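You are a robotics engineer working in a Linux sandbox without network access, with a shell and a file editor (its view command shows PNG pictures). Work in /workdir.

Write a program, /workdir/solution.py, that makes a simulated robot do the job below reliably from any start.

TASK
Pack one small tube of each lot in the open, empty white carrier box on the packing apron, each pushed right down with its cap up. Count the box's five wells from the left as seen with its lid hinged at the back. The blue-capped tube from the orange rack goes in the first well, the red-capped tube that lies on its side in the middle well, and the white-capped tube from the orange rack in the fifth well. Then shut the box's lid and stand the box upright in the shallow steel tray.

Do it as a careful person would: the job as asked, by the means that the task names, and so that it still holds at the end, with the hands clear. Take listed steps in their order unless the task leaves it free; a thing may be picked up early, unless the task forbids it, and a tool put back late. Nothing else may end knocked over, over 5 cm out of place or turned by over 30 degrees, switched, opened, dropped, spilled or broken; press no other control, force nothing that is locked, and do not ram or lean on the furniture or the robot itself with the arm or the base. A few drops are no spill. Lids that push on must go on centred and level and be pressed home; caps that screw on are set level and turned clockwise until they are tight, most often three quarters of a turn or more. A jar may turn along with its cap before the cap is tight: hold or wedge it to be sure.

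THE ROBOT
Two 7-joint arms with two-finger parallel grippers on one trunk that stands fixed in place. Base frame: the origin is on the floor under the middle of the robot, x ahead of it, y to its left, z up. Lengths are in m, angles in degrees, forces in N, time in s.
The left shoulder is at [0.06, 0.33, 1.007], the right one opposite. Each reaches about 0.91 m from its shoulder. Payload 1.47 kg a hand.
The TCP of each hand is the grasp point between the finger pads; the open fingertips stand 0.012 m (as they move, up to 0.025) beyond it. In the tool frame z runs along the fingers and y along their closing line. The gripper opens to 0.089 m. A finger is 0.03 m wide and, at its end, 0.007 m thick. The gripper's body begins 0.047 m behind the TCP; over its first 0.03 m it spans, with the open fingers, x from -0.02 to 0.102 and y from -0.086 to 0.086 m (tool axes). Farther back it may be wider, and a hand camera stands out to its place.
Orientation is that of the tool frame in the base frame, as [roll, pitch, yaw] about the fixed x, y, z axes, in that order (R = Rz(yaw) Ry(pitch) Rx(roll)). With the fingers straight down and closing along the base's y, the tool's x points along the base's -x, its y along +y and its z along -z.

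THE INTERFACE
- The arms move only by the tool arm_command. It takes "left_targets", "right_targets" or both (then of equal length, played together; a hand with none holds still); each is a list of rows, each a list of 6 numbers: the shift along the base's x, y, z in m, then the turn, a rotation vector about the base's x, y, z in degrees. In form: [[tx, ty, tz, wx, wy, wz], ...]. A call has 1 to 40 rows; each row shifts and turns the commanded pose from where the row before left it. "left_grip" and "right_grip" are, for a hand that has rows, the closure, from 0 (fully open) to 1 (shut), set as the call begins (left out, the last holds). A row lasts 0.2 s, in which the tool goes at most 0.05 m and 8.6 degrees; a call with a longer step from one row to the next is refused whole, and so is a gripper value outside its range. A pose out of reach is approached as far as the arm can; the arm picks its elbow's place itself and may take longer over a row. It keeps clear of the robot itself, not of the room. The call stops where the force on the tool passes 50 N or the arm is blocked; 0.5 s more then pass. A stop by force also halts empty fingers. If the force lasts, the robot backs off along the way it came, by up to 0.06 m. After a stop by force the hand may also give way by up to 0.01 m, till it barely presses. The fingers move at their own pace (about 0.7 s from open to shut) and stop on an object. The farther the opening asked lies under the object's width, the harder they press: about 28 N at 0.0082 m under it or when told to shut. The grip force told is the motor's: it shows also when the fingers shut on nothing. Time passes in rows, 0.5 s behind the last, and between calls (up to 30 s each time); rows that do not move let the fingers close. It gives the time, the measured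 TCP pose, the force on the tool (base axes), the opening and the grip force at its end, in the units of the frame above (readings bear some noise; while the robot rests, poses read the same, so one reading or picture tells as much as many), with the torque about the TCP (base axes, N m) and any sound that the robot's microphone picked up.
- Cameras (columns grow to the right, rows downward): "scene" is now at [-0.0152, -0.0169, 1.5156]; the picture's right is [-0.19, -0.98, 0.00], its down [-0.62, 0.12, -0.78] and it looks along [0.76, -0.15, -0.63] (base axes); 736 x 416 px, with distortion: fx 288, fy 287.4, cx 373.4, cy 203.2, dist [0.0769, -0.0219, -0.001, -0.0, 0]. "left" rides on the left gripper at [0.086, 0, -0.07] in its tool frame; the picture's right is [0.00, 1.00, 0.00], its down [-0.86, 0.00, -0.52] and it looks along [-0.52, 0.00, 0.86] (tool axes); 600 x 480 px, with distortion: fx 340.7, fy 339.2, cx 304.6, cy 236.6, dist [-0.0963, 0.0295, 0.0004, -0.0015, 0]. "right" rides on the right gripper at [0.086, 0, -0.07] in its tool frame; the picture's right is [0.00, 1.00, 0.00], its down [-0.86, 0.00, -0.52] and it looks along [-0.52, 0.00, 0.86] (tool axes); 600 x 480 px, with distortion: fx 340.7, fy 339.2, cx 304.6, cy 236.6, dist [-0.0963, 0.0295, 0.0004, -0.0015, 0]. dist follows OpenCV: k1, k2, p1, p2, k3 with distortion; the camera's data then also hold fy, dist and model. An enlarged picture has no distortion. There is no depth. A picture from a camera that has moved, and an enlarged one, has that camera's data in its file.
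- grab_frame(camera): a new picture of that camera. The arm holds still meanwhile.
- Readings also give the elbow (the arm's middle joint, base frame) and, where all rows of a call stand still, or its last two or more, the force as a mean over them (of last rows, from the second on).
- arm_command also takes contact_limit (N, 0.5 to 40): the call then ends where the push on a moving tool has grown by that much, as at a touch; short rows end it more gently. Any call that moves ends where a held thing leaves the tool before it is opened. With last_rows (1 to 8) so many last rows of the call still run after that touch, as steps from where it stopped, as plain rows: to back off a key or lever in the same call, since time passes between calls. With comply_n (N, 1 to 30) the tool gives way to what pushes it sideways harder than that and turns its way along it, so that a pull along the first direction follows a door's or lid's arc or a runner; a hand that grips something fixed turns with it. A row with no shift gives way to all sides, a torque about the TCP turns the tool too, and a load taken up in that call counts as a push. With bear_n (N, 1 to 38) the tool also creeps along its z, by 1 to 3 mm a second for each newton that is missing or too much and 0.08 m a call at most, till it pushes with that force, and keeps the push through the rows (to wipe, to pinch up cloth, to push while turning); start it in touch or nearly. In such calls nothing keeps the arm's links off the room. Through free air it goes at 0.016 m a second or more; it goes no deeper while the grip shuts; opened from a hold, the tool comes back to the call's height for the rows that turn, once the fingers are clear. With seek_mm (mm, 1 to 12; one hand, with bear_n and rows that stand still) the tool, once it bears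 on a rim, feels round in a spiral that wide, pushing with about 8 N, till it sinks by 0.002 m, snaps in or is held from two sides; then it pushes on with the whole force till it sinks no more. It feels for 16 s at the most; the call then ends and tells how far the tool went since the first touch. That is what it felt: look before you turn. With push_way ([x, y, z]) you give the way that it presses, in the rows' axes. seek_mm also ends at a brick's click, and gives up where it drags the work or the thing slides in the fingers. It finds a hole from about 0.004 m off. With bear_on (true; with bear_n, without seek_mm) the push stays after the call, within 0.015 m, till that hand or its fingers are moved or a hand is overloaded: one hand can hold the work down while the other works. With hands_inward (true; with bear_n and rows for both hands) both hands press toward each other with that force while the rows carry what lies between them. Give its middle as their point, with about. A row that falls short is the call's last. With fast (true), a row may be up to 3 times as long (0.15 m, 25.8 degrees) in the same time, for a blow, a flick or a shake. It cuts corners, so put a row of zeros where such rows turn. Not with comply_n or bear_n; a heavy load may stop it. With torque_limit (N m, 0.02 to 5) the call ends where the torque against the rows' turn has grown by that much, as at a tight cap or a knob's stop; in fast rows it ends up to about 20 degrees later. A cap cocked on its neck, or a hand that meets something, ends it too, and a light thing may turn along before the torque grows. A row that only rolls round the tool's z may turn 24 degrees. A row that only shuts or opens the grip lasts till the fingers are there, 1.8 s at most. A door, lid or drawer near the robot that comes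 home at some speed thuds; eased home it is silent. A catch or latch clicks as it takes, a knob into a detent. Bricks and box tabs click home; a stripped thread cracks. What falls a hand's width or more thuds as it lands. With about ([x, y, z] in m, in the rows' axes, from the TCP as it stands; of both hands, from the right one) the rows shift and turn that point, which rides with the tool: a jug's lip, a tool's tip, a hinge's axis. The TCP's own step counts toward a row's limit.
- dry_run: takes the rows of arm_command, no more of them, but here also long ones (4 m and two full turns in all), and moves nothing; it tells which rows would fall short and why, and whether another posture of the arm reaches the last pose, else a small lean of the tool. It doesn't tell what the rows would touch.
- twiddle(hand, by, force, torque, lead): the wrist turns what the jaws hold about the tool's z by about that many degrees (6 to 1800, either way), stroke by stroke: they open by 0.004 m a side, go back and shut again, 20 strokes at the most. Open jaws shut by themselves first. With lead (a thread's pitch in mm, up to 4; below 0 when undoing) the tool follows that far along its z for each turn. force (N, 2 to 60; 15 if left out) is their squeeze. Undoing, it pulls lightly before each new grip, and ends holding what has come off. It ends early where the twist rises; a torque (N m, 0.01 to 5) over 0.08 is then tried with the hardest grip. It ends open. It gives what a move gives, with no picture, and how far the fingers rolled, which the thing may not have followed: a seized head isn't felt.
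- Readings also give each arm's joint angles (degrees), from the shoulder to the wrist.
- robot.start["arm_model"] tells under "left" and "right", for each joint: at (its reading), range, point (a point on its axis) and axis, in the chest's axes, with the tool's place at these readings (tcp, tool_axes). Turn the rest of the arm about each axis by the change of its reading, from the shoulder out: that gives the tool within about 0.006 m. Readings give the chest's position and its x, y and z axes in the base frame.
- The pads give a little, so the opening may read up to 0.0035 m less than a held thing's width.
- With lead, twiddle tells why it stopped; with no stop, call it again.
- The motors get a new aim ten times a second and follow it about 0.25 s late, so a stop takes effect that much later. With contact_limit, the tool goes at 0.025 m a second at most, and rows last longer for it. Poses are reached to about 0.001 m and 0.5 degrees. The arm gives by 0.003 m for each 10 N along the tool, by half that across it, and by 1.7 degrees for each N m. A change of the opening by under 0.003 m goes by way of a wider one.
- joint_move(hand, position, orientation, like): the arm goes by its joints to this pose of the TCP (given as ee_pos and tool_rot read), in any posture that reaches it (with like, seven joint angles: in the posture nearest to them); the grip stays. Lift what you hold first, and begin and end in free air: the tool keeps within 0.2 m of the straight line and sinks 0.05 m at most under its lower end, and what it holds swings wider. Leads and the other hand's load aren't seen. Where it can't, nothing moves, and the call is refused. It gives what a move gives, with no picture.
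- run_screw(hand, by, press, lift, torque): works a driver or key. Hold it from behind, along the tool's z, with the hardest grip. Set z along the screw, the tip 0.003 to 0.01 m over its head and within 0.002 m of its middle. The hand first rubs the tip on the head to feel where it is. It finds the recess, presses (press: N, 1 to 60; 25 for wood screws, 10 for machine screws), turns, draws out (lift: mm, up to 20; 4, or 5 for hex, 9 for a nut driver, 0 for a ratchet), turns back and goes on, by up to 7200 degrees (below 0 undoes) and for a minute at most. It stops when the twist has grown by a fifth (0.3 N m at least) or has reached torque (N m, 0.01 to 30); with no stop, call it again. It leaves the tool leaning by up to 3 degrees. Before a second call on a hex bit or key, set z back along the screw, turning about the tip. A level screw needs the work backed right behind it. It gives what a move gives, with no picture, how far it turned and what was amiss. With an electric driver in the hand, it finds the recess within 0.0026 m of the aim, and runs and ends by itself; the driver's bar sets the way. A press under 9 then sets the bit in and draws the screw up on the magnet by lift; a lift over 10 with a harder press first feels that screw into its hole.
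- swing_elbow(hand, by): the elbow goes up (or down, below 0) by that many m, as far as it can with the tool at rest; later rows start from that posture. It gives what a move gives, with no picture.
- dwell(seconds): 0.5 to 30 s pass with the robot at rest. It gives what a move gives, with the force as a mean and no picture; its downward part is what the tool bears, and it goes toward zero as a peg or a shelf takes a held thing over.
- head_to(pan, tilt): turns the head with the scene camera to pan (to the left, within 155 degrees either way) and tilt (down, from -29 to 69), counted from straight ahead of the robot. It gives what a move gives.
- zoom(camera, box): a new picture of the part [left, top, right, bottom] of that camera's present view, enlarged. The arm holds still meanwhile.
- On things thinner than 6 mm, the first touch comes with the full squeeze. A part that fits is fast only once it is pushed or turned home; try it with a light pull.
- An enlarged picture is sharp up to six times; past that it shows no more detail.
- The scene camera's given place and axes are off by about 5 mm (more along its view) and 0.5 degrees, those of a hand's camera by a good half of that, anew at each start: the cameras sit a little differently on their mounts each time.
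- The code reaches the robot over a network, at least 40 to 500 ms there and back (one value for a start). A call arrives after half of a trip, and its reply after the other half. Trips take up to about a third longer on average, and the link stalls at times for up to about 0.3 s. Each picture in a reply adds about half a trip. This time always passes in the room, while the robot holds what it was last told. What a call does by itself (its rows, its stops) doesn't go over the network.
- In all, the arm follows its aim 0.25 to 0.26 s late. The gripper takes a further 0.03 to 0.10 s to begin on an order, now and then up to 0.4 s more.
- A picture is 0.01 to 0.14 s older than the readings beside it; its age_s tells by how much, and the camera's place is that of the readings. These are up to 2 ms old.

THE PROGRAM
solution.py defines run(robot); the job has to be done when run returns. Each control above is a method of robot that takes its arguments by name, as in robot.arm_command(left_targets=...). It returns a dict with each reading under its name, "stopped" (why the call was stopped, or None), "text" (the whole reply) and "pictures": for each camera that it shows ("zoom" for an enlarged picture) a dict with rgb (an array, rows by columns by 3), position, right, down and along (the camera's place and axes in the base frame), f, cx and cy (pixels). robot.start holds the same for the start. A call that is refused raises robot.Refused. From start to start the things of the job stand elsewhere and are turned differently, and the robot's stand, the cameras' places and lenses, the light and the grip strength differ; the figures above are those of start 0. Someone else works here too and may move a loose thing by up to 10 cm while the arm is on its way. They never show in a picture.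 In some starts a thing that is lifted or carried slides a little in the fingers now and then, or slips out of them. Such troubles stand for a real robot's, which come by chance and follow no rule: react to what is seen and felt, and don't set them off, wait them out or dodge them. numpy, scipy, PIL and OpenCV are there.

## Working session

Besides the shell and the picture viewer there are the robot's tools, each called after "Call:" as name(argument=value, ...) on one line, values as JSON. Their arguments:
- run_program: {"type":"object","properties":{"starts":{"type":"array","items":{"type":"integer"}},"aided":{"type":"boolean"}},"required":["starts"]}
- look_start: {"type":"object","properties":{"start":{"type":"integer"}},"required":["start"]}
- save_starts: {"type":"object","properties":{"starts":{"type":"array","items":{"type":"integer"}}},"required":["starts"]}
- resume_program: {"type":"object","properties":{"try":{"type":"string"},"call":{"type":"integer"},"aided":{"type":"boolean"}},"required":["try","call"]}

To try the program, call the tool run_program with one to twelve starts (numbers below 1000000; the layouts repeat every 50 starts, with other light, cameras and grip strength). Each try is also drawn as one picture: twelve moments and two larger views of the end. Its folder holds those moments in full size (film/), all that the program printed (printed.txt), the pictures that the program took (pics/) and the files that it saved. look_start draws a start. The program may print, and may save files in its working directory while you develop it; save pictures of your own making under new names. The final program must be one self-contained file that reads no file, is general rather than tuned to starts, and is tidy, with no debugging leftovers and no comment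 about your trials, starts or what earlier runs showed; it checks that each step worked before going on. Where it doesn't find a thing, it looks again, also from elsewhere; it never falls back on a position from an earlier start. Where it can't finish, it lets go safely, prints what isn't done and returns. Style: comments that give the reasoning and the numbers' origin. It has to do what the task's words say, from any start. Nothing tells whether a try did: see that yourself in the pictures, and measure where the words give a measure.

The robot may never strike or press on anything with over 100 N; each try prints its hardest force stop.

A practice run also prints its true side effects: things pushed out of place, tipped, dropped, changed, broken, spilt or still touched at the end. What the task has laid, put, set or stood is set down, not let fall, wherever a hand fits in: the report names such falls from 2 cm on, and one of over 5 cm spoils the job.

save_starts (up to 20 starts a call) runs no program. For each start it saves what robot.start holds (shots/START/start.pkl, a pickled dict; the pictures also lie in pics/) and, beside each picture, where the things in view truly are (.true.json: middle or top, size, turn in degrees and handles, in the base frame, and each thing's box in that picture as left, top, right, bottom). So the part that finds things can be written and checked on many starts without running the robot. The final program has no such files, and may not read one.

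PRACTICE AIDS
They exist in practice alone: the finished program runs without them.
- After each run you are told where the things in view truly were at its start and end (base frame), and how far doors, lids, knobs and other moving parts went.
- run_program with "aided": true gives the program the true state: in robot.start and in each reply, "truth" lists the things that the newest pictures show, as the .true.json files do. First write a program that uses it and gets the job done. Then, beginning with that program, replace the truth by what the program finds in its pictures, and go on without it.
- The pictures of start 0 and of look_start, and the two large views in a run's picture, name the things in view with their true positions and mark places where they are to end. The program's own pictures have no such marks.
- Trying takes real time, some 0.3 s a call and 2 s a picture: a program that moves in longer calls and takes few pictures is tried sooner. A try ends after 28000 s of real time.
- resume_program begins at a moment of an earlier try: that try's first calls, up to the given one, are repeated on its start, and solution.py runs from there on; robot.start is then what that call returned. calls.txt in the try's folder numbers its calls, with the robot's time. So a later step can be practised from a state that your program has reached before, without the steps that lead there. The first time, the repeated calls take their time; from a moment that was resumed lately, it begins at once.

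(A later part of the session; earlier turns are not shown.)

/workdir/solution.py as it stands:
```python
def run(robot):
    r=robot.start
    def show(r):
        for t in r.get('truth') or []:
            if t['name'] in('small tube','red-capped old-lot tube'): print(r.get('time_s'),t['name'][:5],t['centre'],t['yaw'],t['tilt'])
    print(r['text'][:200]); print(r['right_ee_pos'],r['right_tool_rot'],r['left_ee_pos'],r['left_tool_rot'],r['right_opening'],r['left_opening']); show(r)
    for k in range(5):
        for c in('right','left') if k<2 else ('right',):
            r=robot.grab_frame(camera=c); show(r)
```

```bash
cd /workdir && ls -la . src dev && wc -l src/*.py && cat dev/build.sh
```

```text
.:
total 48
drwxr-xr-x 10 agent agent 4096 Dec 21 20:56 .
drwxr-xr-x 22 root  root  4096 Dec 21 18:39 ..
drwxr-xr-x  2 agent agent 4096 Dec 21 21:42 __pycache__
drwxr-xr-x  2 agent agent 4096 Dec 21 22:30 dev
drwxr-xr-x  3 agent agent 4096 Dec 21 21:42 p
drwxr-xr-x  2 agent agent 4096 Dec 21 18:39 pics
drwxr-xr-x 35 agent agent 4096 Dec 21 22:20 runs
-rw-r--r--  1 agent agent    0 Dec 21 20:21 say.txt
drwxr-xr-x 22 agent agent 4096 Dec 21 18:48 shots
-rw-r--r--  1 agent agent  512 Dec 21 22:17 solution.py
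drwxr-xr-x  2 agent agent 4096 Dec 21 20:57 src
drwxr-xr-x  3 agent agent 4096 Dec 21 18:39 start0
-rw-r--r--  1 agent agent  641 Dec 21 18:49 summ.py

dev:
total 128
drwxr-xr-x  2 agent agent  4096 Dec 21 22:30 .
drwxr-xr-x 10 agent agent  4096 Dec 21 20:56 ..
-rw-r--r--  1 agent agent 12047 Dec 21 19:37 aided1.py
-rw-r--r--  1 agent agent 14303 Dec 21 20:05 aided2.py
-rw-r--r--  1 agent agent  4130 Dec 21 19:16 base.py
-rwxr-xr-x  1 agent agent   119 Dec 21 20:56 build.sh
-rw-r--r--  1 agent agent  1601 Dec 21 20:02 data.py
-rw-r--r--  1 agent agent  1152 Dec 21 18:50 ex1.py
-rw-r--r--  1 agent agent  1040 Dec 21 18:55 ex2.py
-rw-r--r--  1 agent agent  1335 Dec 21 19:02 ex3.py
-rw-r--r--  1 agent agent  1563 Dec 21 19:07 ex4.py
-rw-r--r--  1 agent agent  1175 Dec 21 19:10 ex5.py
-rw-r--r--  1 agent agent  1294 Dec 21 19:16 ex6.py
-rw-r--r--  1 agent agent  1238 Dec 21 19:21 ex7.py
-rw-r--r--  1 agent agent  1476 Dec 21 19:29 ex8.py
-rw-r--r--  1 agent agent   939 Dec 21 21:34 ex9.py
-rw-r--r--  1 agent agent  3888 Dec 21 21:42 hook.py
-rw-r--r--  1 agent agent  1848 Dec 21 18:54 kin.py
-rw-r--r--  1 agent agent  2040 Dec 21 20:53 lab.py
-rwxr-xr-x  1 agent agent   195 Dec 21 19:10 m.sh
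-rw-r--r--  1 agent agent  9975 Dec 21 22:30 mock.py
-rw-r--r--  1 agent agent   565 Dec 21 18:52 mont.py
-rwxr-xr-x  1 agent agent   247 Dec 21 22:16 say.sh
-rw-r--r--  1 agent agent   707 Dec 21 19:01 tri.py

src:
total 88
drwxr-xr-x  2 agent agent  4096 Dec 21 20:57 .
drwxr-xr-x 10 agent agent  4096 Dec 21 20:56 ..
-rw-r--r--  1 agent agent 17363 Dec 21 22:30 a_motion.py
-rw-r--r--  1 agent agent 12224 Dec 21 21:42 b_picture.py
-rw-r--r--  1 agent agent  9764 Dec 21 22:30 c_things.py
-rw-r--r--  1 agent agent 11369 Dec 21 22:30 d_eyes.py
-rw-r--r--  1 agent agent 23886 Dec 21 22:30 e_job.py
  384 src/a_motion.py
  238 src/b_picture.py
  204 src/c_things.py
  200 src/d_eyes.py
  461 src/e_job.py
 1487 total
#!/bin/bash
cd /workdir; cat src/[a-e]_*.py "$@" > solution.py; python3 -m py_compile solution.py && wc -l solution.py
```

```bash
cd /workdir && cat src/e_job.py
```

```text
# ------------------------------------------------------------------------------------ the job

class Job:
    """The steps of the job. Forces of 2 to 4 N stand for a touch: the readings' noise is about 1 N."""

    def __init__(self, robot):
        link = Link(robot)
        self.left, self.right = self.hands = Hand(link, "left"), Hand(link, "right")
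        self.scene = Scene(link, self.hands)
        self.loose = set(WELLS)  # the tubes that are known to be outside the box
        self.packed = set()      # those that were seen in their wells and felt to be right down
        self.lid_tried = False
        self.load = None         # the thing last taken, and the tool's place, axes and pose just then

    @property
    def box(self):
        return self.scene.things["box"]

    def other(self, hand):
        return self.right if hand is self.left else self.left

    # ---- handling

    def park(self, hand):
        """Take a hand up and to its own side, out of the other's way and view."""
        rest = Pose([0.50, hand.side * 0.38, self.scene.table + 0.23], 0, 35)
        if np.linalg.norm(hand.tcp - rest.tcp) > 0.01:
            # A move by the joints may sink by 0.05, and the open lid is 0.075 high.
            rise = self.scene.table + 0.17 - hand.tcp[2]
            if rise > 0:
                hand.shift(UP * rise, 0.03)
            hand.swing_to(rest)

    def fits(self, hand, grasp, thing, *but):
        """Whether a hand can come down to a grasp, clear of other things and of the machine."""
        wrist = grasp.pose.place([0, 0, -0.25])
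        return (hand.reaches(grasp.pose, grasp.pose.moved(UP * 0.06))
                and (wrist[0] < self.scene.edge + 0.25 or wrist[2] > self.scene.table + 0.2)
                and clearance(grasp.pose.place(hand_shape(grasp.width)), self.scene.obstacles(thing, *but)) > 0.004)

    def take(self, hand, thing, grasp, back=None):
        """Close in on a grasp, from above or from the offset back, and grip."""
        lying = isinstance(thing, LyingTube)
        pose = grasp.pose.moved(UP * 0.005 * lying)
        before = pose.moved(UP * thing.DIVE if back is None else back)
        hand.go(before, step=0.015, touch=4)
        hand.settle(before)
        if hand.go(pose, step=0.005, touch=4):
            raise Trouble(f"the {hand.name} hand met something on its way to a grasp")
        if lying:
            # The fingertips must reach under the tube's middle: feel for the table and stay just over it.
            hand.shift(-UP * 0.008, 0.001, touch=2)
            hand.shift(UP * 0.0012)
        hand.grip(grasp.thickness, thing.SQUEEZE)
        self.load = thing, hand.tcp, hand.axes, grasp._replace(pose=hand.pose)

    def in_hand(self, points):
        """Points of the load as it stood when it was taken, in the tool frame."""
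        _, tcp, axes, _ = self.load
        return (points - tcp) @ axes

    def carry(self, hand, goal, levels):
        thing, scene = self.load[0], self.scene
        shape, blocks = self.in_hand(thing.shape()), scene.blocks(thing.name) + [scene.fixtures()]
        # First straight up, to the lowest level at which the load is clear of everything.
        for level in levels:
            lift = UP * (scene.table + level - hand.place(shape)[:, 2].min())
            if lift[2] > 0.004 and clearance(hand.place(shape) + lift, blocks) > 0.005:
                break
        hand.shift(lift)
        way = route(hand, goal, shape, levels, blocks, scene.table, scene.edge)
        hand.go(*way, point=shape.mean(0), step=0.02, turn=7)

    def set_down(self, hand, grasp):
        """Lower the load till it touches, a little farther if it has slid up, and let go."""
        if not hand.go(grasp.pose.moved(-UP * 0.005), step=0.002, touch=2.5):
            hand.shift(-UP * 0.01, 0.002, touch=2.5)
        hand.release(grasp.width)
        hand.shift(UP * 0.06, 0.02)

    def spots(self, near):
        """Places on the middle of the apron, back from the edge and short of the machine, nearest first."""
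        spots = self.scene.apron(0.07, 0.22, 0.01, (-0.25, 0.2))
        return spots[np.argsort(np.linalg.norm(spots[:, :2] - near[:2], axis=1))]

    def is_free(self, thing, margin):
        return clearance(thing.shape(), self.scene.blocks(thing.name)) > margin

    def in_tray(self, thing):
        return self.scene.things["tray"].contains(thing.shape()).all()

    def move(self, name, goals):
        """Move a thing to the best of the goals, (cost, thing there), that one grasp can bring it to.

        The costs are in degrees, to which come those of the hand's lean and twist.
        """
        thing, options = self.scene.things[name], []
        goals = [(cost, goal) for cost, goal in goals if self.in_tray(goal) or self.is_free(goal, 0.008)]
        ends = [goal.grasps() for _, goal in goals]
        for hand in self.hands:
            for k, grasp in enumerate(thing.grasps()):
                if hand.calibrated and self.fits(hand, grasp, thing):
                    for (cost, goal), there in zip(goals, ends):
                        if self.fits(hand, there[k], goal):
                            twist = max(abs(hand.twist(grasp.pose)), abs(hand.twist(there[k].pose)))
                            options.append((cost + abs(grasp.pose.lean) + 0.1 * twist, hand, k, goal))
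        if not options:
            raise Trouble(f"the {name}{' tube' * (name in WELLS)} cannot be grasped where it is")
        _, hand, k, goal = min(options, key=lambda option: option[0])
        grasp, end = thing.grasps()[k], goal.grasps()[k]
        self.park(self.other(hand))
        hand.fly(grasp.pose.moved(UP * 0.06), width=grasp.width)
        thing = self.scene.confirm(name, hand, reach=0.012)
        self.take(hand, thing, thing.grasps()[k])
        self.carry(hand, end.pose.moved(UP * thing.LEVELS[1 if self.in_tray(goal) else 0]), thing.LEVELS)
        if self.in_tray(goal):
            self.scene.confirm("tray", hand)
        self.set_down(hand, end)
        self.scene.things[name] = goal
        self.scene.confirm(name, hand, reach=0.012)
        self.park(hand)

    # ---- making ready

    def cap_grasp(self, tube, *but):
        """The first hand and grasp (by its number) that can take a tube as it is needed for packing."""
        for hand in (self.right, self.left):
            for k, grasp in enumerate(tube.cap_grasps(hand)):
                if self.fits(hand, grasp, tube, *but):
                    return hand, k
        return None

    def suits(self, box, margin):
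        """Whether both hands can work on the box there: lid at the back, with room around it."""
        if abs(wrap(box.yaw + 90)) > 8 or not self.is_free(box, 0.018 + margin):
            return False
        # The farthest reaches are those over the end wells: from the front with a tube, and from
        # the side to press it. The right hand also has to look at the box from all round.
        box = box.at(box.foot + [margin, 0, 0], box.yaw)
        return self.right.reaches(*box.views(self.right)) and all(
            hand.reaches(Pose(box.well(name, 0.13), box.yaw + 90 - turn * hand.side, 33))
            for hand in self.hands for name in ("blue", "white") for turn in (0, 90))

    def working_place(self):
        """The box as it should stand; as it does, unless there is a clearly better place.

        A tube that slips can skitter some 0.1, so the best place is 0.17 from the table's edge,
        which is as far from the machine's fixtures, and in the middle of both reaches. The box
        must leave room to take each loose tube from above. If it is in the way of the grasp by
        the cap, that tube has to be laid elsewhere first, which is worth 0.04.
        """
        above, by_cap = [], []
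        for tube in (self.scene.things[name] for name in self.loose):
            way = self.cap_grasp(tube, "box")
            if way:
                (by_cap if isinstance(tube, LyingTube) else above).append(tube.cap_grasps(way[0])[way[1]])
            if isinstance(tube, LyingTube):
                above.append(tube.grasps()[0])
        above, by_cap = (np.reshape([grasp.pose.place(hand_shape(grasp.width)) for grasp in grasps], (-1, 3))
                         for grasps in (above, by_cap))

        def distance(foot):
            return np.abs(foot[..., 0] - self.scene.edge - 0.17) + 0.1 * np.abs(foot[..., 1])

        def cost(box, margin):
            if clearance(above, box.blocks()) < 0.006 + margin or not self.suits(box, margin):
                return np.inf
            return distance(box.foot) + 0.04 * (clearance(by_cap, box.blocks()) < 0.008 + margin)

        best, least = self.box, cost(self.box, 0.0) - 0.025
        spots = self.spots(self.box.foot)
        for spot in spots[np.argsort(distance(spots))]:
            if distance(spot) < least:
                # The margin allows for the box's sliding in the fingers.
                there = cost(self.box.at(spot, -90), 0.007)
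                if there < least:
                    best, least = self.box.at(spot, -90), there
        if least == np.inf:
            raise Trouble("there is no room to work on the box")
        return best

    def half_way(self):
        """A free place near both shoulders, where the box can be taken anew in any direction."""
        spots = self.spots(np.array([0.55, 0.04]))
        return spots[np.argmax(clearance(spots[:, None], self.scene.blocks("box")) > 0.065)]

    def stage(self):
        """Bring the box to its working place, in two goes if one grasp cannot turn it that far."""
        for _ in range(4):
            place = self.working_place()
            if place is self.box:
                return
            spot = self.half_way()
            self.move("box", [(0, place)] + [(90 + abs(short), place.at(spot, place.yaw + short))
                                            for short in range(-180, 180, 15)])
        raise Trouble("the box could not be brought to its working place")

    def lay_ready(self, name):
        """Lay a tube where it can be taken by its cap: across the apron, with room around it."""
        tube, goals = self.scene.things[name], []
        if not isinstance(tube, LyingTube):
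            raise Trouble(f"the {name} tube cannot be grasped where it is")
        near = np.array([self.scene.edge + 0.16, tube.foot[1]])
        for spot in self.spots(near)[::2]:
            for goal in (tube.at(spot, -90), tube.at(spot, 90)):
                # It must still be within grasp if it comes down 0.01 off its place.
                nearby = [goal.at(spot + off, goal.yaw) for off in lattice((-0.01, 0.01), (-0.01, 0.01), (0, 0), step=0.02)]
                if len(goals) < 30 and self.is_free(goal, 0.035) and all(map(self.cap_grasp, nearby)):
                    goals.append((200 * np.linalg.norm(spot[:2] - near), goal))
        self.move(name, goals)

    # ---- packing

    def pick(self, name):
        """Take a tube by its cap; gives the hand that holds it."""
        for _ in range(2):
            if not self.cap_grasp(self.scene.things[name]):
                self.lay_ready(name)
        tube = self.scene.things[name]
        way = self.cap_grasp(tube)
        if not way:
            raise Trouble(f"the {name} tube cannot be taken by its cap")
        hand, k = way
        hand.fly(viewpoint(tube.crown, tube.cap_grasps(hand)[k].pose.yaw, 36, 0.22))
        # A look from above, and a last one from just over the grasp.
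        for reach, height in ((0.012, 0.04), (0.006, None)):
            tube = self.scene.confirm(name, hand, reach=reach)
            grasps = tube.cap_grasps(hand)
            if not grasps:
                raise Trouble(f"the {name} tube has turned out of reach")
            if height:
                hand.go(grasps[k].pose.moved(UP * height), width=tube.WIDTH)
        self.take(hand, tube, grasps[k])
        return hand

    def sight_bottom(self, hand, bottom):
        """Measure with both cameras where the held tube's lower end is, in the tool frame."""
        expected = hand.place(bottom)
        pictures = [self.scene.look(one, expected, 0.06) for one in (self.other(hand), hand)]
        for picture in pictures:
            picture.clear[:] = 1  # it is seen between the fingers, closer to them than their mask's margin
        sights = [(picture, arc(TCP, -UP, 0.005, picture.eye - expected)) for picture in pictures]
        # The tube can slide and swing between the pads, but hardly along their closing line.
        places = expected + lattice((-0.008, 0.008), (-0.003, 0.003), (-0.008, 0.008), step=0.001) @ hand.axes.T
        pose, share = fit(sights, search(sights, places, 0, 0, 0.001)[0][0], (0.003, 0.003, 0.003, 0))
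        if share < 0.55:
            raise Trouble("the tube does not hang from the fingers as it should")
        return (pose[:3] - hand.tcp) @ hand.axes

    def insert(self, hand):
        """Lower the held tube into its well as far as the fingers can follow, and let it slide down."""
        tube, watcher = self.load[0], self.other(hand)
        top, bottom = self.in_hand(tube.ends)

        def over(height, aside=TCP):
            """The pose with the tube upright, its bottom so high in its well, and the hand in front."""
            lean = np.degrees(np.arctan2((top - bottom)[0], (bottom - top)[2]))
            lean = np.copysign(np.clip(abs(lean), 26, 35), lean)
            at = self.box.well(tube.name, height) + self.box.axes @ aside
            return Pose(at, self.box.yaw + np.copysign(90, lean), lean, bottom)

        # The tube comes from in front of its own well, so that it cannot slip into another.
        gate = [0, -0.032, 0]
        self.carry(hand, over(tube.LEVELS[0], gate), tube.LEVELS)
        # The other hand looks along the row of wells, across the holding hand's own view.
        view = viewpoint(self.box.well(tube.name, 0.065), self.box.yaw + 90 - 90 * watcher.side, 76, 0.25)
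        watcher.fly(view.moved(UP * 0.05 - heading(view.yaw) * 0.05), view)
        hand.go(over(0.061, gate), step=0.012, point=bottom)
        for aside in np.array([[0, 0, 0], [0, 0, 0], [1, 0, 0], [-1, 0, 0], [0, 1, 0], [0, -1, 0]]) * 0.0009:
            self.scene.confirm("box", watcher, hand, reach=0.006)
            self.loose.discard(tube.name)  # should it slip from here on, its well is the first place to look
            hand.go(over(0.060), step=0.012, point=bottom)
            bottom = self.sight_bottom(hand, bottom)
            hand.settle(over(0.056, aside), bottom)
            # The wells proper begin at the dividers, 0.035 high; steer the bottom down to there.
            for height in (0.049, 0.043, 0.039, 0.036):
                hand.shift((over(height, aside).place(bottom) - hand.place(bottom)) * [0.8, 0.8, 1])
            # Go on down till the fingertips' slanting edge is 0.001 over the front wall's rim.
            near, far = self.box.local(hand.place(np.array([[-0.015, 0, 0.025], [0.015, 0, 0.025]])))
            room = near[2] + (far[2] - near[2]) * (-0.011 - near[1]) / (far[1] - near[1]) - 0.052
            if room < 0.006:
                raise Trouble("the tube has slid too far up between the fingers")
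            if not hand.shift(-UP * min(room, 0.02), 0.002, touch=3):
                break
            # It stands on a divider. Draw it out and measure again, then feel round a little.
            hand.go(over(0.061), over(0.061, gate), step=0.012, point=bottom)
        else:
            raise Trouble(f"the {tube.name} tube does not enter its well")
        hand.release(0.021)
        del self.scene.things[tube.name]
        hand.shift(UP * 0.02 - self.box.axes[:, 1] * 0.01)
        hand.shift(UP * 0.04 - self.box.axes[:, 1] * 0.04, 0.02)
        self.park(hand)

    def press(self, hand, name):
        """See that a tube is in its well, and push it right down with a corner of the shut fingers."""
        yaw = self.box.yaw + 90 - 90 * hand.side
        hand.fly(viewpoint(self.box.crown, yaw, 35, 0.17))
        box = self.scene.confirm("box", hand)
        # It may be on the well's floor, 0.002 high, or still about where the fingers let it go.
        caps = (StandingTube(box.well(name, height), 0, name) for height in (0.002, 0.009, 0.016))
        if not any(self.scene.recognise([hand], cap, 0.003, 0)[1] > 0.7 for cap in caps):
            self.loose.add(name)
            raise Trouble(f"the {name} tube is not seen in its well")
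        # Right down, the cap's top is 0.049 high. Pressing a little forward of its middle spares the lid.
        home = Pose(box.well(name, 0.049) - box.axes[:, 1] * 0.002, yaw, 35, tip_corner(0.0))
        hand.go(home.moved(UP * 0.035), width=0.0)
        hand.settle(home.moved(UP * 0.035))
        if not hand.go(home.moved(UP * 0.005), step=0.005, touch=4):
            hand.settle(home.moved(UP * 0.005))
        for force in (3, 8):
            hand.shift(UP * (home.tcp[2] - 0.004 - hand.tcp[2]), 0.001, touch=force)
            down = hand.tcp[2] < home.tcp[2] + 0.0012
            if down:
                break
        hand.shift(UP * 0.05)
        self.park(hand)
        if not down:
            raise Trouble(f"the {name} tube does not go right down")
        self.packed.add(name)

    def shut_lid(self):
        """The left hand steadies the light box by its end, and a right finger folds the lid over."""
        holder, pusher, along = self.left, self.right, self.box.axes[:, 0]
        holder.fly(self.box.side_grasp(-1).pose.moved(UP * 0.06 - along * 0.04), width=0.045)
        box = self.scene.confirm("box", holder)
        hold = box.side_grasp(-1)
        holder.go(hold.pose.moved(UP * 0.004 - along * 0.03))
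        self.take(holder, box, hold, back=-along * 0.01)

        width = 0.05  # so wide that the front finger stays clear of the box

        def finger(back, height):
            """The pose with the rear finger's tip so far behind the wells and so high."""
            return Pose(box.place([0.013, back - width / 2, height]), box.yaw + 180, 45, tip_corner(width))

        # The finger goes down behind the lid, draws it forward and presses its front edge home.
        pusher.fly(finger(0.034, 0.11).moved(along * 0.06), finger(0.034, 0.10), width=width)
        pusher.go(finger(0.034, 0.057), step=0.01)
        pusher.settle(finger(0.034, 0.057))
        self.lid_tried = True
        for back, height in ((0.010, 0.059), (-0.003, 0.058), (-0.008, 0.054), (-0.008, 0.048)):
            touched = pusher.go(finger(back, height), step=0.002, touch=4)
        # The shut lid is 0.052 high; 0.002 more would be 5 degrees ajar.
        home = touched and box.local(pusher.place(tip_corner(width)))[2] < 0.054
        pusher.shift(UP * 0.03)
        pusher.shift(along * 0.06 + UP * 0.02, 0.02)
        holder.release(hold.width)
        holder.shift(-along * 0.04)
        holder.shift(UP * 0.06 - along * 0.03, 0.02)
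        for hand in self.hands:
            self.park(hand)
        if not home:
            raise Trouble("the lid was not felt to come home")
        self.scene.things["box"] = ShutBox(box.foot, box.yaw, "box")

    def stand_in_tray(self):
        """Move the shut box till it is seen to stand wholly on the tray's floor."""
        hand = self.right
        for _ in range(4):
            tray = self.scene.things["tray"]
            hand.fly(viewpoint(tray.foot, hand.radial(tray.foot), 35, 0.27))
            tray = self.scene.confirm("tray", hand, reach=0.015)
            if self.in_tray(self.box) and self.in_tray(self.scene.confirm("box", hand)):
                self.park(hand)
                return
            # Lengthwise it has the most room. If no hand reaches both box and tray, it takes two goes.
            goals = [(0, self.box.at(tray.foot + UP * tray.FLOOR, tray.yaw + turn)) for turn in (0, 180)]
            self.move("box", goals + [(90, self.box.at(self.half_way(), yaw)) for yaw in (-90, 90)])
        raise Trouble("the box does not stand wholly in the tray")

    def work(self):
        """Do what is left of the job, going by a fresh look."""
        self.scene.survey([ShutBox, Box] if self.lid_tried else [Box], self.loose)
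        if isinstance(self.box, Box):
            nearer = min(self.hands, key=lambda hand: np.linalg.norm(self.box.foot - SHOULDER[hand.name]))
            for hand in (nearer, self.other(nearer)):
                if hand is nearer or not hand.calibrated:
                    self.park(self.other(hand))
                    self.scene.study_box(hand)
                    self.stage()
            for hand in self.hands:
                self.park(hand)
            for name in WELLS:
                presser = self.left
                if name in self.loose:
                    self.stage()
                    hand = self.pick(name)
                    self.insert(hand)
                    presser = self.other(hand)
                if name not in self.packed:
                    self.press(presser, name)
            self.shut_lid()
        self.park(self.left)
        self.stand_in_tray()

    # ---- after trouble

    def put_down(self, hand):
        """Set the load down as it stood or lay: where it was taken, or on the nearest free place."""
        thing, tcp, _, grasp = self.load
        if np.linalg.norm(hand.tcp - tcp) < 0.003:
            return  # it has not been lifted
        for spot in np.vstack([np.r_[thing.foot[:2], self.scene.table], self.spots(thing.foot)]):
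            there, end = thing.at(spot, thing.yaw), grasp._replace(pose=grasp.pose.moved(spot - thing.foot))
            if self.is_free(there, 0.02) and self.fits(hand, end, there):
                # Things may no longer be where they were seen, so it goes over all and comes down by touch.
                self.carry(hand, end.pose.moved(UP * thing.LEVELS[-1]), thing.LEVELS[-1:])
                self.set_down(hand, end)
                return
        raise Trouble("there is no free place to put it down")

    def lower(self, hand):
        """Lower the load where it is till it bears on something."""
        hand.shift(-UP * 0.12, 0.003, touch=2.5)

    def withdraw(self, hand):
        """Let go and leave along the fingers, which is clear of whatever is between them."""
        hand.release(min(OPEN, hand.opening + 0.012))
        if hand.tcp[2] < self.scene.table + 0.12:
            hand.shift(-hand.axes[:, 2] * 0.05)
        self.park(hand)

    def clear_up(self):
        """Get both hands empty and out of the way, the one that is already empty first."""
        for hand in sorted(self.hands, key=lambda hand: hand.holds is not None):
            if hand.holds is not None and isinstance(self.load[0], Tube):
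                self.loose.add(self.load[0].name)
            for step in (self.put_down, self.lower):
                if hand.holds is None or attempt(step, hand):
                    break
            # The stop for a lost load can come as late as in the next call.
            any(attempt(self.withdraw, hand) for _ in range(3))

    def undone(self):
        steps = [f"the {name}-capped tube is not packed" for name in WELLS if name not in self.packed]
        if not isinstance(self.scene.things.get("box"), ShutBox):
            steps.append("the lid is not known to be shut")
        return steps + ["the box is not known to stand in the tray"]


def attempt(step, *arguments):
    """Run a step and tell whether it went through. No fault may keep the hands from letting go."""
    try:
        step(*arguments)
    except Exception as trouble:
        print(f"Trouble: {trouble}")
        return False
    return True


def run(robot):
    job = Job(robot)
    for _ in range(8):
        if attempt(job.work):
            print("Done: the three tubes are packed, and the shut box stands in the tray.")
            return
        job.clear_up()
    print("Not done: " + "; ".join(job.undone()) + ".")
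```

```bash
cd /workdir && cat src/a_motion.py
```

```text
"""Pack three tubes into the carrier box, shut its lid and stand it in the steel tray.

The two hand cameras find things by fitting their outlines to the edges in the pictures. The box
is first turned so that its lid leans away from the robot, in the reach of both hands. One hand
then brings each tube while the other watches its lower end and afterwards presses it down. Each
step is checked by sight or touch. If a check fails, the hands put down what they hold, look over
the whole apron again and go on from what they see.

Lengths are in m and angles in degrees, in the base frame unless a comment says otherwise.
"""
import copy
from collections import namedtuple
from functools import lru_cache

import cv2
import numpy as np
from scipy.optimize import least_squares
from scipy.sparse import coo_matrix
from scipy.sparse.csgraph import dijkstra
from scipy.spatial.transform import Rotation

# The well for each cap colour, in the order in which the task names them.
WELLS = {"blue": 1, "red": 3, "white": 5}

UP = np.array([0.0, 0.0, 1.0])

# From the robot's description: the gripper's opening, the hand camera's place and view in the
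# tool frame, and the shoulders.
OPEN = 0.089
TCP = np.zeros(3)
CAMERA = np.array([0.0863, 0.0, -0.07])
SIGHT = np.array([-0.5168, 0.0, 0.856])
CAMERA_AXES = np.column_stack([[0, 1, 0], np.cross(SIGHT, [0, 1, 0]), SIGHT])
SHOULDER = {"left": np.array([0.06, 0.33, 1.007]), "right": np.array([0.06, -0.33, 1.007])}


class Trouble(Exception):
    """A step did not work out; the job has to be taken up again from a fresh look."""


class OffCourse(Trouble):
    """The arm could not follow its rows, though nothing was in its way."""


# ------------------------------------------------------------------------------------ geometry

def wrap(angle):
    return (angle + 180.0) % 360.0 - 180.0


def heading(yaw):
    return np.array([np.cos(np.radians(yaw)), np.sin(np.radians(yaw)), 0.0])


def bearing(v):
    return np.degrees(np.arctan2(v[..., 1], v[..., 0]))


def turned(yaw):
    return np.column_stack([heading(yaw), heading(yaw + 90), UP])


def unit(v):
    return v / np.linalg.norm(v, axis=-1, keepdims=True)


def lattice(*ranges, step):
    """Points that fill the (low, high) ranges, ends included, at most step apart."""
    ticks = [np.linspace(a, b, int(np.ceil(abs(b - a) / step)) + 1) for a, b in ranges]
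    return np.stack(np.meshgrid(*ticks, indexing="ij"), -1).reshape(-1, len(ranges))


def tool_axes(yaw, lean, roll=180.0):
    return Rotation.from_euler("xyz", [roll, -lean, yaw], degrees=True).as_matrix()


def tip_corner(width):
    """The corner of the fingertips that is lowest when the hand leans, in the tool frame.

    The 0.03 m wide fingers swing on links, so their tips stand 0.012 m beyond the TCP when open
    and up to 0.025 m on the way; a link of 0.055 m gives both figures.
    """
    return np.array([-0.015, 0.0, np.sqrt(0.055 ** 2 - (width / 2 - 0.009) ** 2) - 0.030])


def hand_parts(width):
    """Points that fill the hand's convex parts, in the tool frame (from the robot's description)."""
    half, tip = width / 2, tip_corner(width)[2]
    parts = [((-0.014, 0.014), (half, half + 0.007), (tip - 0.006, tip - 0.001)),  # fingertip
             ((-0.015, 0.015), (half, half + 0.0125), (-0.02, tip - 0.006)),       # finger
             ((-0.02, 0.02), (half, half + 0.03), (-0.047, -0.02)),                # its links
             ((-0.02, 0.02), (0.0, half + 0.042), (-0.077, -0.047)),               # body
             ((0.02, 0.102), (0.0, 0.035), (-0.077, -0.047)),                      # camera
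             ((-0.038, 0.1), (0.0, 0.06), (-0.17, -0.09)),                         # flange
             ((-0.045, 0.045), (0.0, 0.045), (-0.29, -0.17))]                      # wrist
    return [lattice(*part, step=0.022) * [1, side, 1] for part in parts for side in (1, -1)]


@lru_cache(maxsize=32)
def hand_shape(width):
    return np.vstack(hand_parts(width))


class Pose:
    """A pose of the tool with a level closing line, which puts a point of the tool frame at a place.

    The fingers point down at lean 0; with more lean they point ever more along the heading yaw.
    """

    def __init__(self, at, yaw, lean, point=TCP):
        self.yaw, self.lean = float(yaw), float(lean)
        self.axes = tool_axes(yaw, lean)
        self.tcp = np.asarray(at, float) - self.axes @ np.asarray(point, float)

    def moved(self, by):
        return Pose(self.tcp + by, self.yaw, self.lean)

    def place(self, point):
        return self.tcp + np.asarray(point) @ self.axes.T


def viewpoint(target, yaw, lean, distance):
    """The pose from which the hand camera looks at target; it looks straight down at lean 31."""
    return Pose(target, yaw, lean, CAMERA + SIGHT * distance)


# Where the tool takes a thing, how wide the fingers come, and how thick the thing is there.
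Grasp = namedtuple("Grasp", "pose width thickness")


class Block:
    """An upright cuboid, given by the middle of its underside."""

    def __init__(self, foot, yaw, size):
        self.foot, self.axes, self.size = foot, turned(yaw), np.array(size)

    def shape(self):
        ranges = zip(self.size * [-0.5, -0.5, 0], self.size * [0.5, 0.5, 1])
        return self.foot + lattice(*ranges, step=0.02) @ self.axes.T

    def gap(self, points):
        outside = np.abs((points - self.foot) @ self.axes) - self.size * [0.5, 0.5, 1.0]
        return np.linalg.norm(np.maximum(outside, 0), axis=-1)


def clearance(points, blocks):
    """The least distance between a cloud of points (or each of many clouds) and the blocks."""
    return np.min([block.gap(points).min(-1, initial=1.0) for block in blocks], axis=0, initial=1.0)


# ------------------------------------------------------------------------------------ the arms

class Link:
    """Passes calls to the robot and keeps the newest readings."""

    def __init__(self, robot):
        self.robot, self.reply, self.at_rest = robot, robot.start, True

    def call(self, control, **arguments):
        try:
            reply = getattr(self.robot, control)(**arguments)
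        except self.robot.Refused as refusal:
            raise Trouble(f"{control} was refused: {refusal}") from None
        if "left_ee_pos" in reply:
            self.reply, self.at_rest = reply, control == "dwell"
        return reply


class Hand:
    """One arm with its gripper and camera."""

    def __init__(self, link, name):
        self.link, self.name = link, name
        self.side = 1 if name == "left" else -1
        self.lens = link.reply["pictures"][name]
        # How the camera truly sits on its mount: a shift and a rotation vector in its own axes.
        self.mount, self.calibrated = np.zeros(6), False
        self.offsets = []   # the camera's told place less the one that the TCP's reading gives
        self.steel = None   # the apron's colour in this camera, which serves as its white balance
        self.holds = None   # the opening at which the fingers took hold of something

    def reading(self, key):
        return self.link.reply[f"{self.name}_{key}"]

    @property
    def tcp(self):
        return np.array(self.reading("ee_pos"), float)

    @property
    def axes(self):
        return Rotation.from_euler("xyz", self.reading("tool_rot"), degrees=True).as_matrix()

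    @property
    def pose(self):
        _, pitch, yaw = self.reading("tool_rot")
        return Pose(self.tcp, yaw, -pitch)

    @property
    def opening(self):
        return self.reading("opening")

    def place(self, point):
        return self.tcp + np.asarray(point) @ self.axes.T

    def radial(self, at):
        """The bearing of a place from this arm's shoulder."""
        return bearing(at - SHOULDER[self.name])

    def twist(self, pose):
        """The heading relative to the arm: about the last joint's angle, which ends at 175."""
        return wrap(pose.yaw - self.radial(pose.tcp))

    def swing(self, start, end):
        """The turn between two poses, taken the way round that does not cross that joint's end."""
        return self.twist(end) - self.twist(start) + wrap(self.radial(end.tcp) - self.radial(start.tcp))

    def slack(self, tcp, axes):
        """How much reach is left at a pose.

        By the arm's model the wrist's centre lies 0.247 m behind the TCP and 0.076 m off the
        tool's axis, and can be up to 0.648 m from the shoulder.
        """
        arm = tcp - 0.247 * axes[:, 2] - SHOULDER[self.name]
        along = arm @ axes[:, 2]
        across = np.linalg.norm(arm - along[..., None] * axes[:, 2], axis=-1) - 0.076
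        return 0.648 - np.hypot(along, across)

    def reaches(self, *poses):
        # The margins are twice the arm model's error, and a sixth of a right angle.
        return all(self.slack(p.tcp, p.axes) > 0.012 and abs(self.twist(p)) < 162 for p in poses)

    def send(self, rows, width=None, touch=None):
        """Play rows; tells whether they ended at a touch of that many N."""
        for k in range(0, len(rows), 40):
            call = {f"{self.name}_targets": np.array(rows[k:k + 40], float).tolist()}
            if width is not None:
                call[f"{self.name}_grip"] = float(np.clip(1 - width / OPEN, 0, 1))
            if touch is not None:
                call["contact_limit"] = touch
            stop = self.link.call("arm_command", **call)["stopped"] or ""
            # The pads give by 0.0035 m at most, so fingers that close farther are empty.
            if self.holds is not None and ("left the tool" in stop or self.opening < self.holds - 0.0045):
                self.holds = None
                raise Trouble(f"the {self.name} hand lost what it held")
            if stop and (touch is None or "as was asked" not in stop):
                raise Trouble(f"the {self.name} arm was stopped: {stop}")
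            if stop:
                return True
        return False

    def grip(self, thickness, squeeze):
        self.send([np.zeros(6)], max(0.0, thickness - squeeze))
        if not thickness - 0.004 < self.opening < thickness + 0.002:
            raise Trouble(f"the {self.name} fingers stopped at {self.opening:.4f} m, not {thickness} m")
        self.holds = self.opening

    def release(self, width):
        self.holds = None
        self.send([np.zeros(6)], width)

    def shift(self, by, step=0.01, touch=None):
        n = max(1, int(np.ceil(np.linalg.norm(by) / step)))
        return self.send([np.r_[by, 0, 0, 0] / n] * n, touch=touch)

    def go(self, *poses, step=0.035, turn=8.0, point=TCP, width=None, touch=None):
        """Move through the poses, with a point of the tool frame going in straight lines.

        A row goes at most step and turn, within the interface's 0.05 m and 8.6 degrees.
        """
        rows, start, tcp, axes = [], self.pose, self.tcp, self.axes
        roll = wrap(self.reading("tool_rot")[0] - 180)
        a = self.place(point)
        for end in poses:
            swing, tilt, b = self.swing(start, end), end.lean - start.lean, end.place(point)
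            length, angle = np.linalg.norm(b - a), np.hypot(swing, tilt) + abs(roll)
            sweep = length + np.radians(angle) * np.linalg.norm(point)
            n = max(1, int(np.ceil(max(length / step, angle / turn, sweep / 0.04))))
            for s in np.arange(1, n + 1) / n:
                new = tool_axes(start.yaw + s * swing, start.lean + s * tilt, 180 + (1 - s) * roll)
                at = a + s * (b - a) - new @ point
                if s < 1:
                    # Half way through a turn the wrist may be out of reach; bend the way inward.
                    at = at + heading(self.radial(at)) * min(0.0, self.slack(at, new) - 0.008)
                rows.append(np.r_[at - tcp, Rotation.from_matrix(new @ axes.T).as_rotvec(degrees=True)])
                tcp, axes = at, new
            start, a, roll = end, b, 0.0
        touched = self.send(rows, width, touch)
        if not touched and np.linalg.norm(self.tcp - tcp) > 0.015:
            raise OffCourse(f"the {self.name} hand did not get where it was sent")
        return touched

    def settle(self, pose, point=TCP):
        """Bring a point of the tool to its place as exactly as the arm can (about 0.001 m)."""
        for _ in range(4):
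            miss = pose.place(point) - self.place(point)
            turn = Rotation.from_matrix(pose.axes @ self.axes.T).as_rotvec()
            if np.linalg.norm(turn) < np.radians(0.8):
                turn = np.zeros(3)
                if np.linalg.norm(miss) < 0.0008:
                    return
            # The arm is still closing in on its last aim, so the whole miss would overshoot.
            self.send([0.7 * np.r_[miss - np.cross(turn, self.axes @ point), np.degrees(turn)]])

    def swing_to(self, pose):
        """Go by the joints into a posture with the elbow up and the wrist bent down."""
        like = [-self.side * self.radial(pose.tcp) - 45, 35, 55, 110, 0, 45, self.side * self.twist(pose)]
        try:
            self.link.call("joint_move", hand=self.name, position=pose.tcp.tolist(),
                           orientation=[180.0, -pose.lean, float(wrap(pose.yaw))], like=[float(q) for q in like])
        except Trouble:
            self.go(pose)  # where it finds no way by the joints, the straight one may still do

    def fly(self, *poses, width=OPEN):
        """Move the empty hand through free air.

        Rows can wind the arm into a posture with its wrist (the sixth joint) bent backward, where
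        it soon runs out of travel. It is then unwound by its joints, 0.1 m higher up, since such
        a move may sink by 0.05 m.
        """
        try:
            self.go(*poses, width=width)
            if self.reading("joint angles")[5] > 0:
                return
        except OffCourse:
            pass
        self.shift(UP * 0.1, 0.03)
        self.swing_to(poses[-1].moved(UP * 0.1))
        self.go(poses[-1])


def route(hand, goal, load, levels, blocks, table, edge):
    """Poses that carry a load (points in the tool frame) to the goal, as low as the way allows.

    What slips from a low carry falls only a little and stays on the apron. This is a shortest
    path over cells of place, level (the load's height over the table) and stage of the turn.
    """
    start, point, cell = hand.pose, load.mean(0), 0.018
    a, b = start.place(point), goal.place(point)
    swing, tilt = hand.swing(start, goal), goal.lean - start.lean
    stages = np.linspace(0, 1, int(np.hypot(swing, tilt) / 13) + 2)
    turns = [(start.yaw + s * swing, start.lean + s * tilt) for s in stages]
    # There is room for a detour to the sides and the front, but little toward the machine.
    low, high = np.minimum(a, b) - 0.16, np.maximum(a, b) + [0.06, 0.16, 0]
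    xs, ys = (a[k] + cell * np.arange(int((low[k] - a[k]) / cell), int((high[k] - a[k]) / cell) + 1) for k in (0, 1))
    places = np.full((len(turns), len(levels), len(xs), len(ys), 3), table)
    places[..., 0], places[..., 1] = xs[:, None], ys

    # A cell's toll grows with its height, its nearness to things and to the table's edge, and
    # over things, into which the load could fall. A toll of 1000 bars the cell.
    above = clearance(places[0, 0, :, :, None], blocks) < 0.01
    shape = np.vstack([load, hand_shape(hand.opening)])
    toll = np.zeros(places.shape[:-1])
    for i, (yaw, lean) in enumerate(turns):
        axes = tool_axes(yaw, lean)
        offsets = (shape - point) @ axes.T
        for j, level in enumerate(levels):
            at = places[i, j]
            at[..., 2] += max(level - offsets[:len(load), 2].min(), 0.008 - offsets[:, 2].min())
            gap = clearance(at[:, :, None] + offsets[at[0, 0, 2] + offsets[:, 2] < table + 0.1], blocks)
            tcp = at - axes @ point
            strained = (hand.slack(tcp, axes) < 0.012) | (np.abs(wrap(yaw - hand.radial(tcp))) > 166)
            toll[i, j] = (1 + 4 * j + 6 * np.clip(1 - gap / 0.02, 0, 1) + 5 * above
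                          + 20 * np.clip(1 - (at[..., 0] - edge) / 0.14, 0, None) ** 2
                          + 1000 * (strained | (gap < 0.005)))

    index = np.arange(toll.size).reshape(toll.shape)
    moves = [(i, 0, k, m) for i in (0, 1) for k in (-1, 0, 1) for m in (-1, 0, 1) if i or k or m]
    links = []
    for move in moves + [(0, 1, 0, 0), (0, -1, 0, 0)]:
        here = tuple(slice(max(0, -d), n - max(0, d)) for d, n in zip(move, toll.shape))
        there = tuple(slice(max(0, d), n - max(0, -d)) for d, n in zip(move, toll.shape))
        cost = (toll[here] + toll[there]) * np.linalg.norm(move)
        links.append([cost.ravel(), index[here].ravel(), index[there].ravel()])
    cost, tail, head = (np.concatenate(column) for column in zip(*links))
    graph = coo_matrix((cost, (tail, head)), (toll.size, toll.size)).tocsr()
    first, last = (index[i].ravel()[np.linalg.norm(places[i] - p, axis=-1).argmin()] for i, p in ((0, a), (-1, b)))
    _, before = dijkstra(graph, indices=first, return_predecessors=True)
    way = [last]
    while way[-1] != first:
        way.append(before[way[-1]])
    if (toll.ravel()[way[1:-1]] > 1000).any():
        raise Trouble("there is no clear way to carry it")
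    nodes = [np.unravel_index(node, toll.shape) for node in reversed(way[1:])]
    return [Pose(places[node], *turns[node[0]], point) for node in nodes] + [goal]
```

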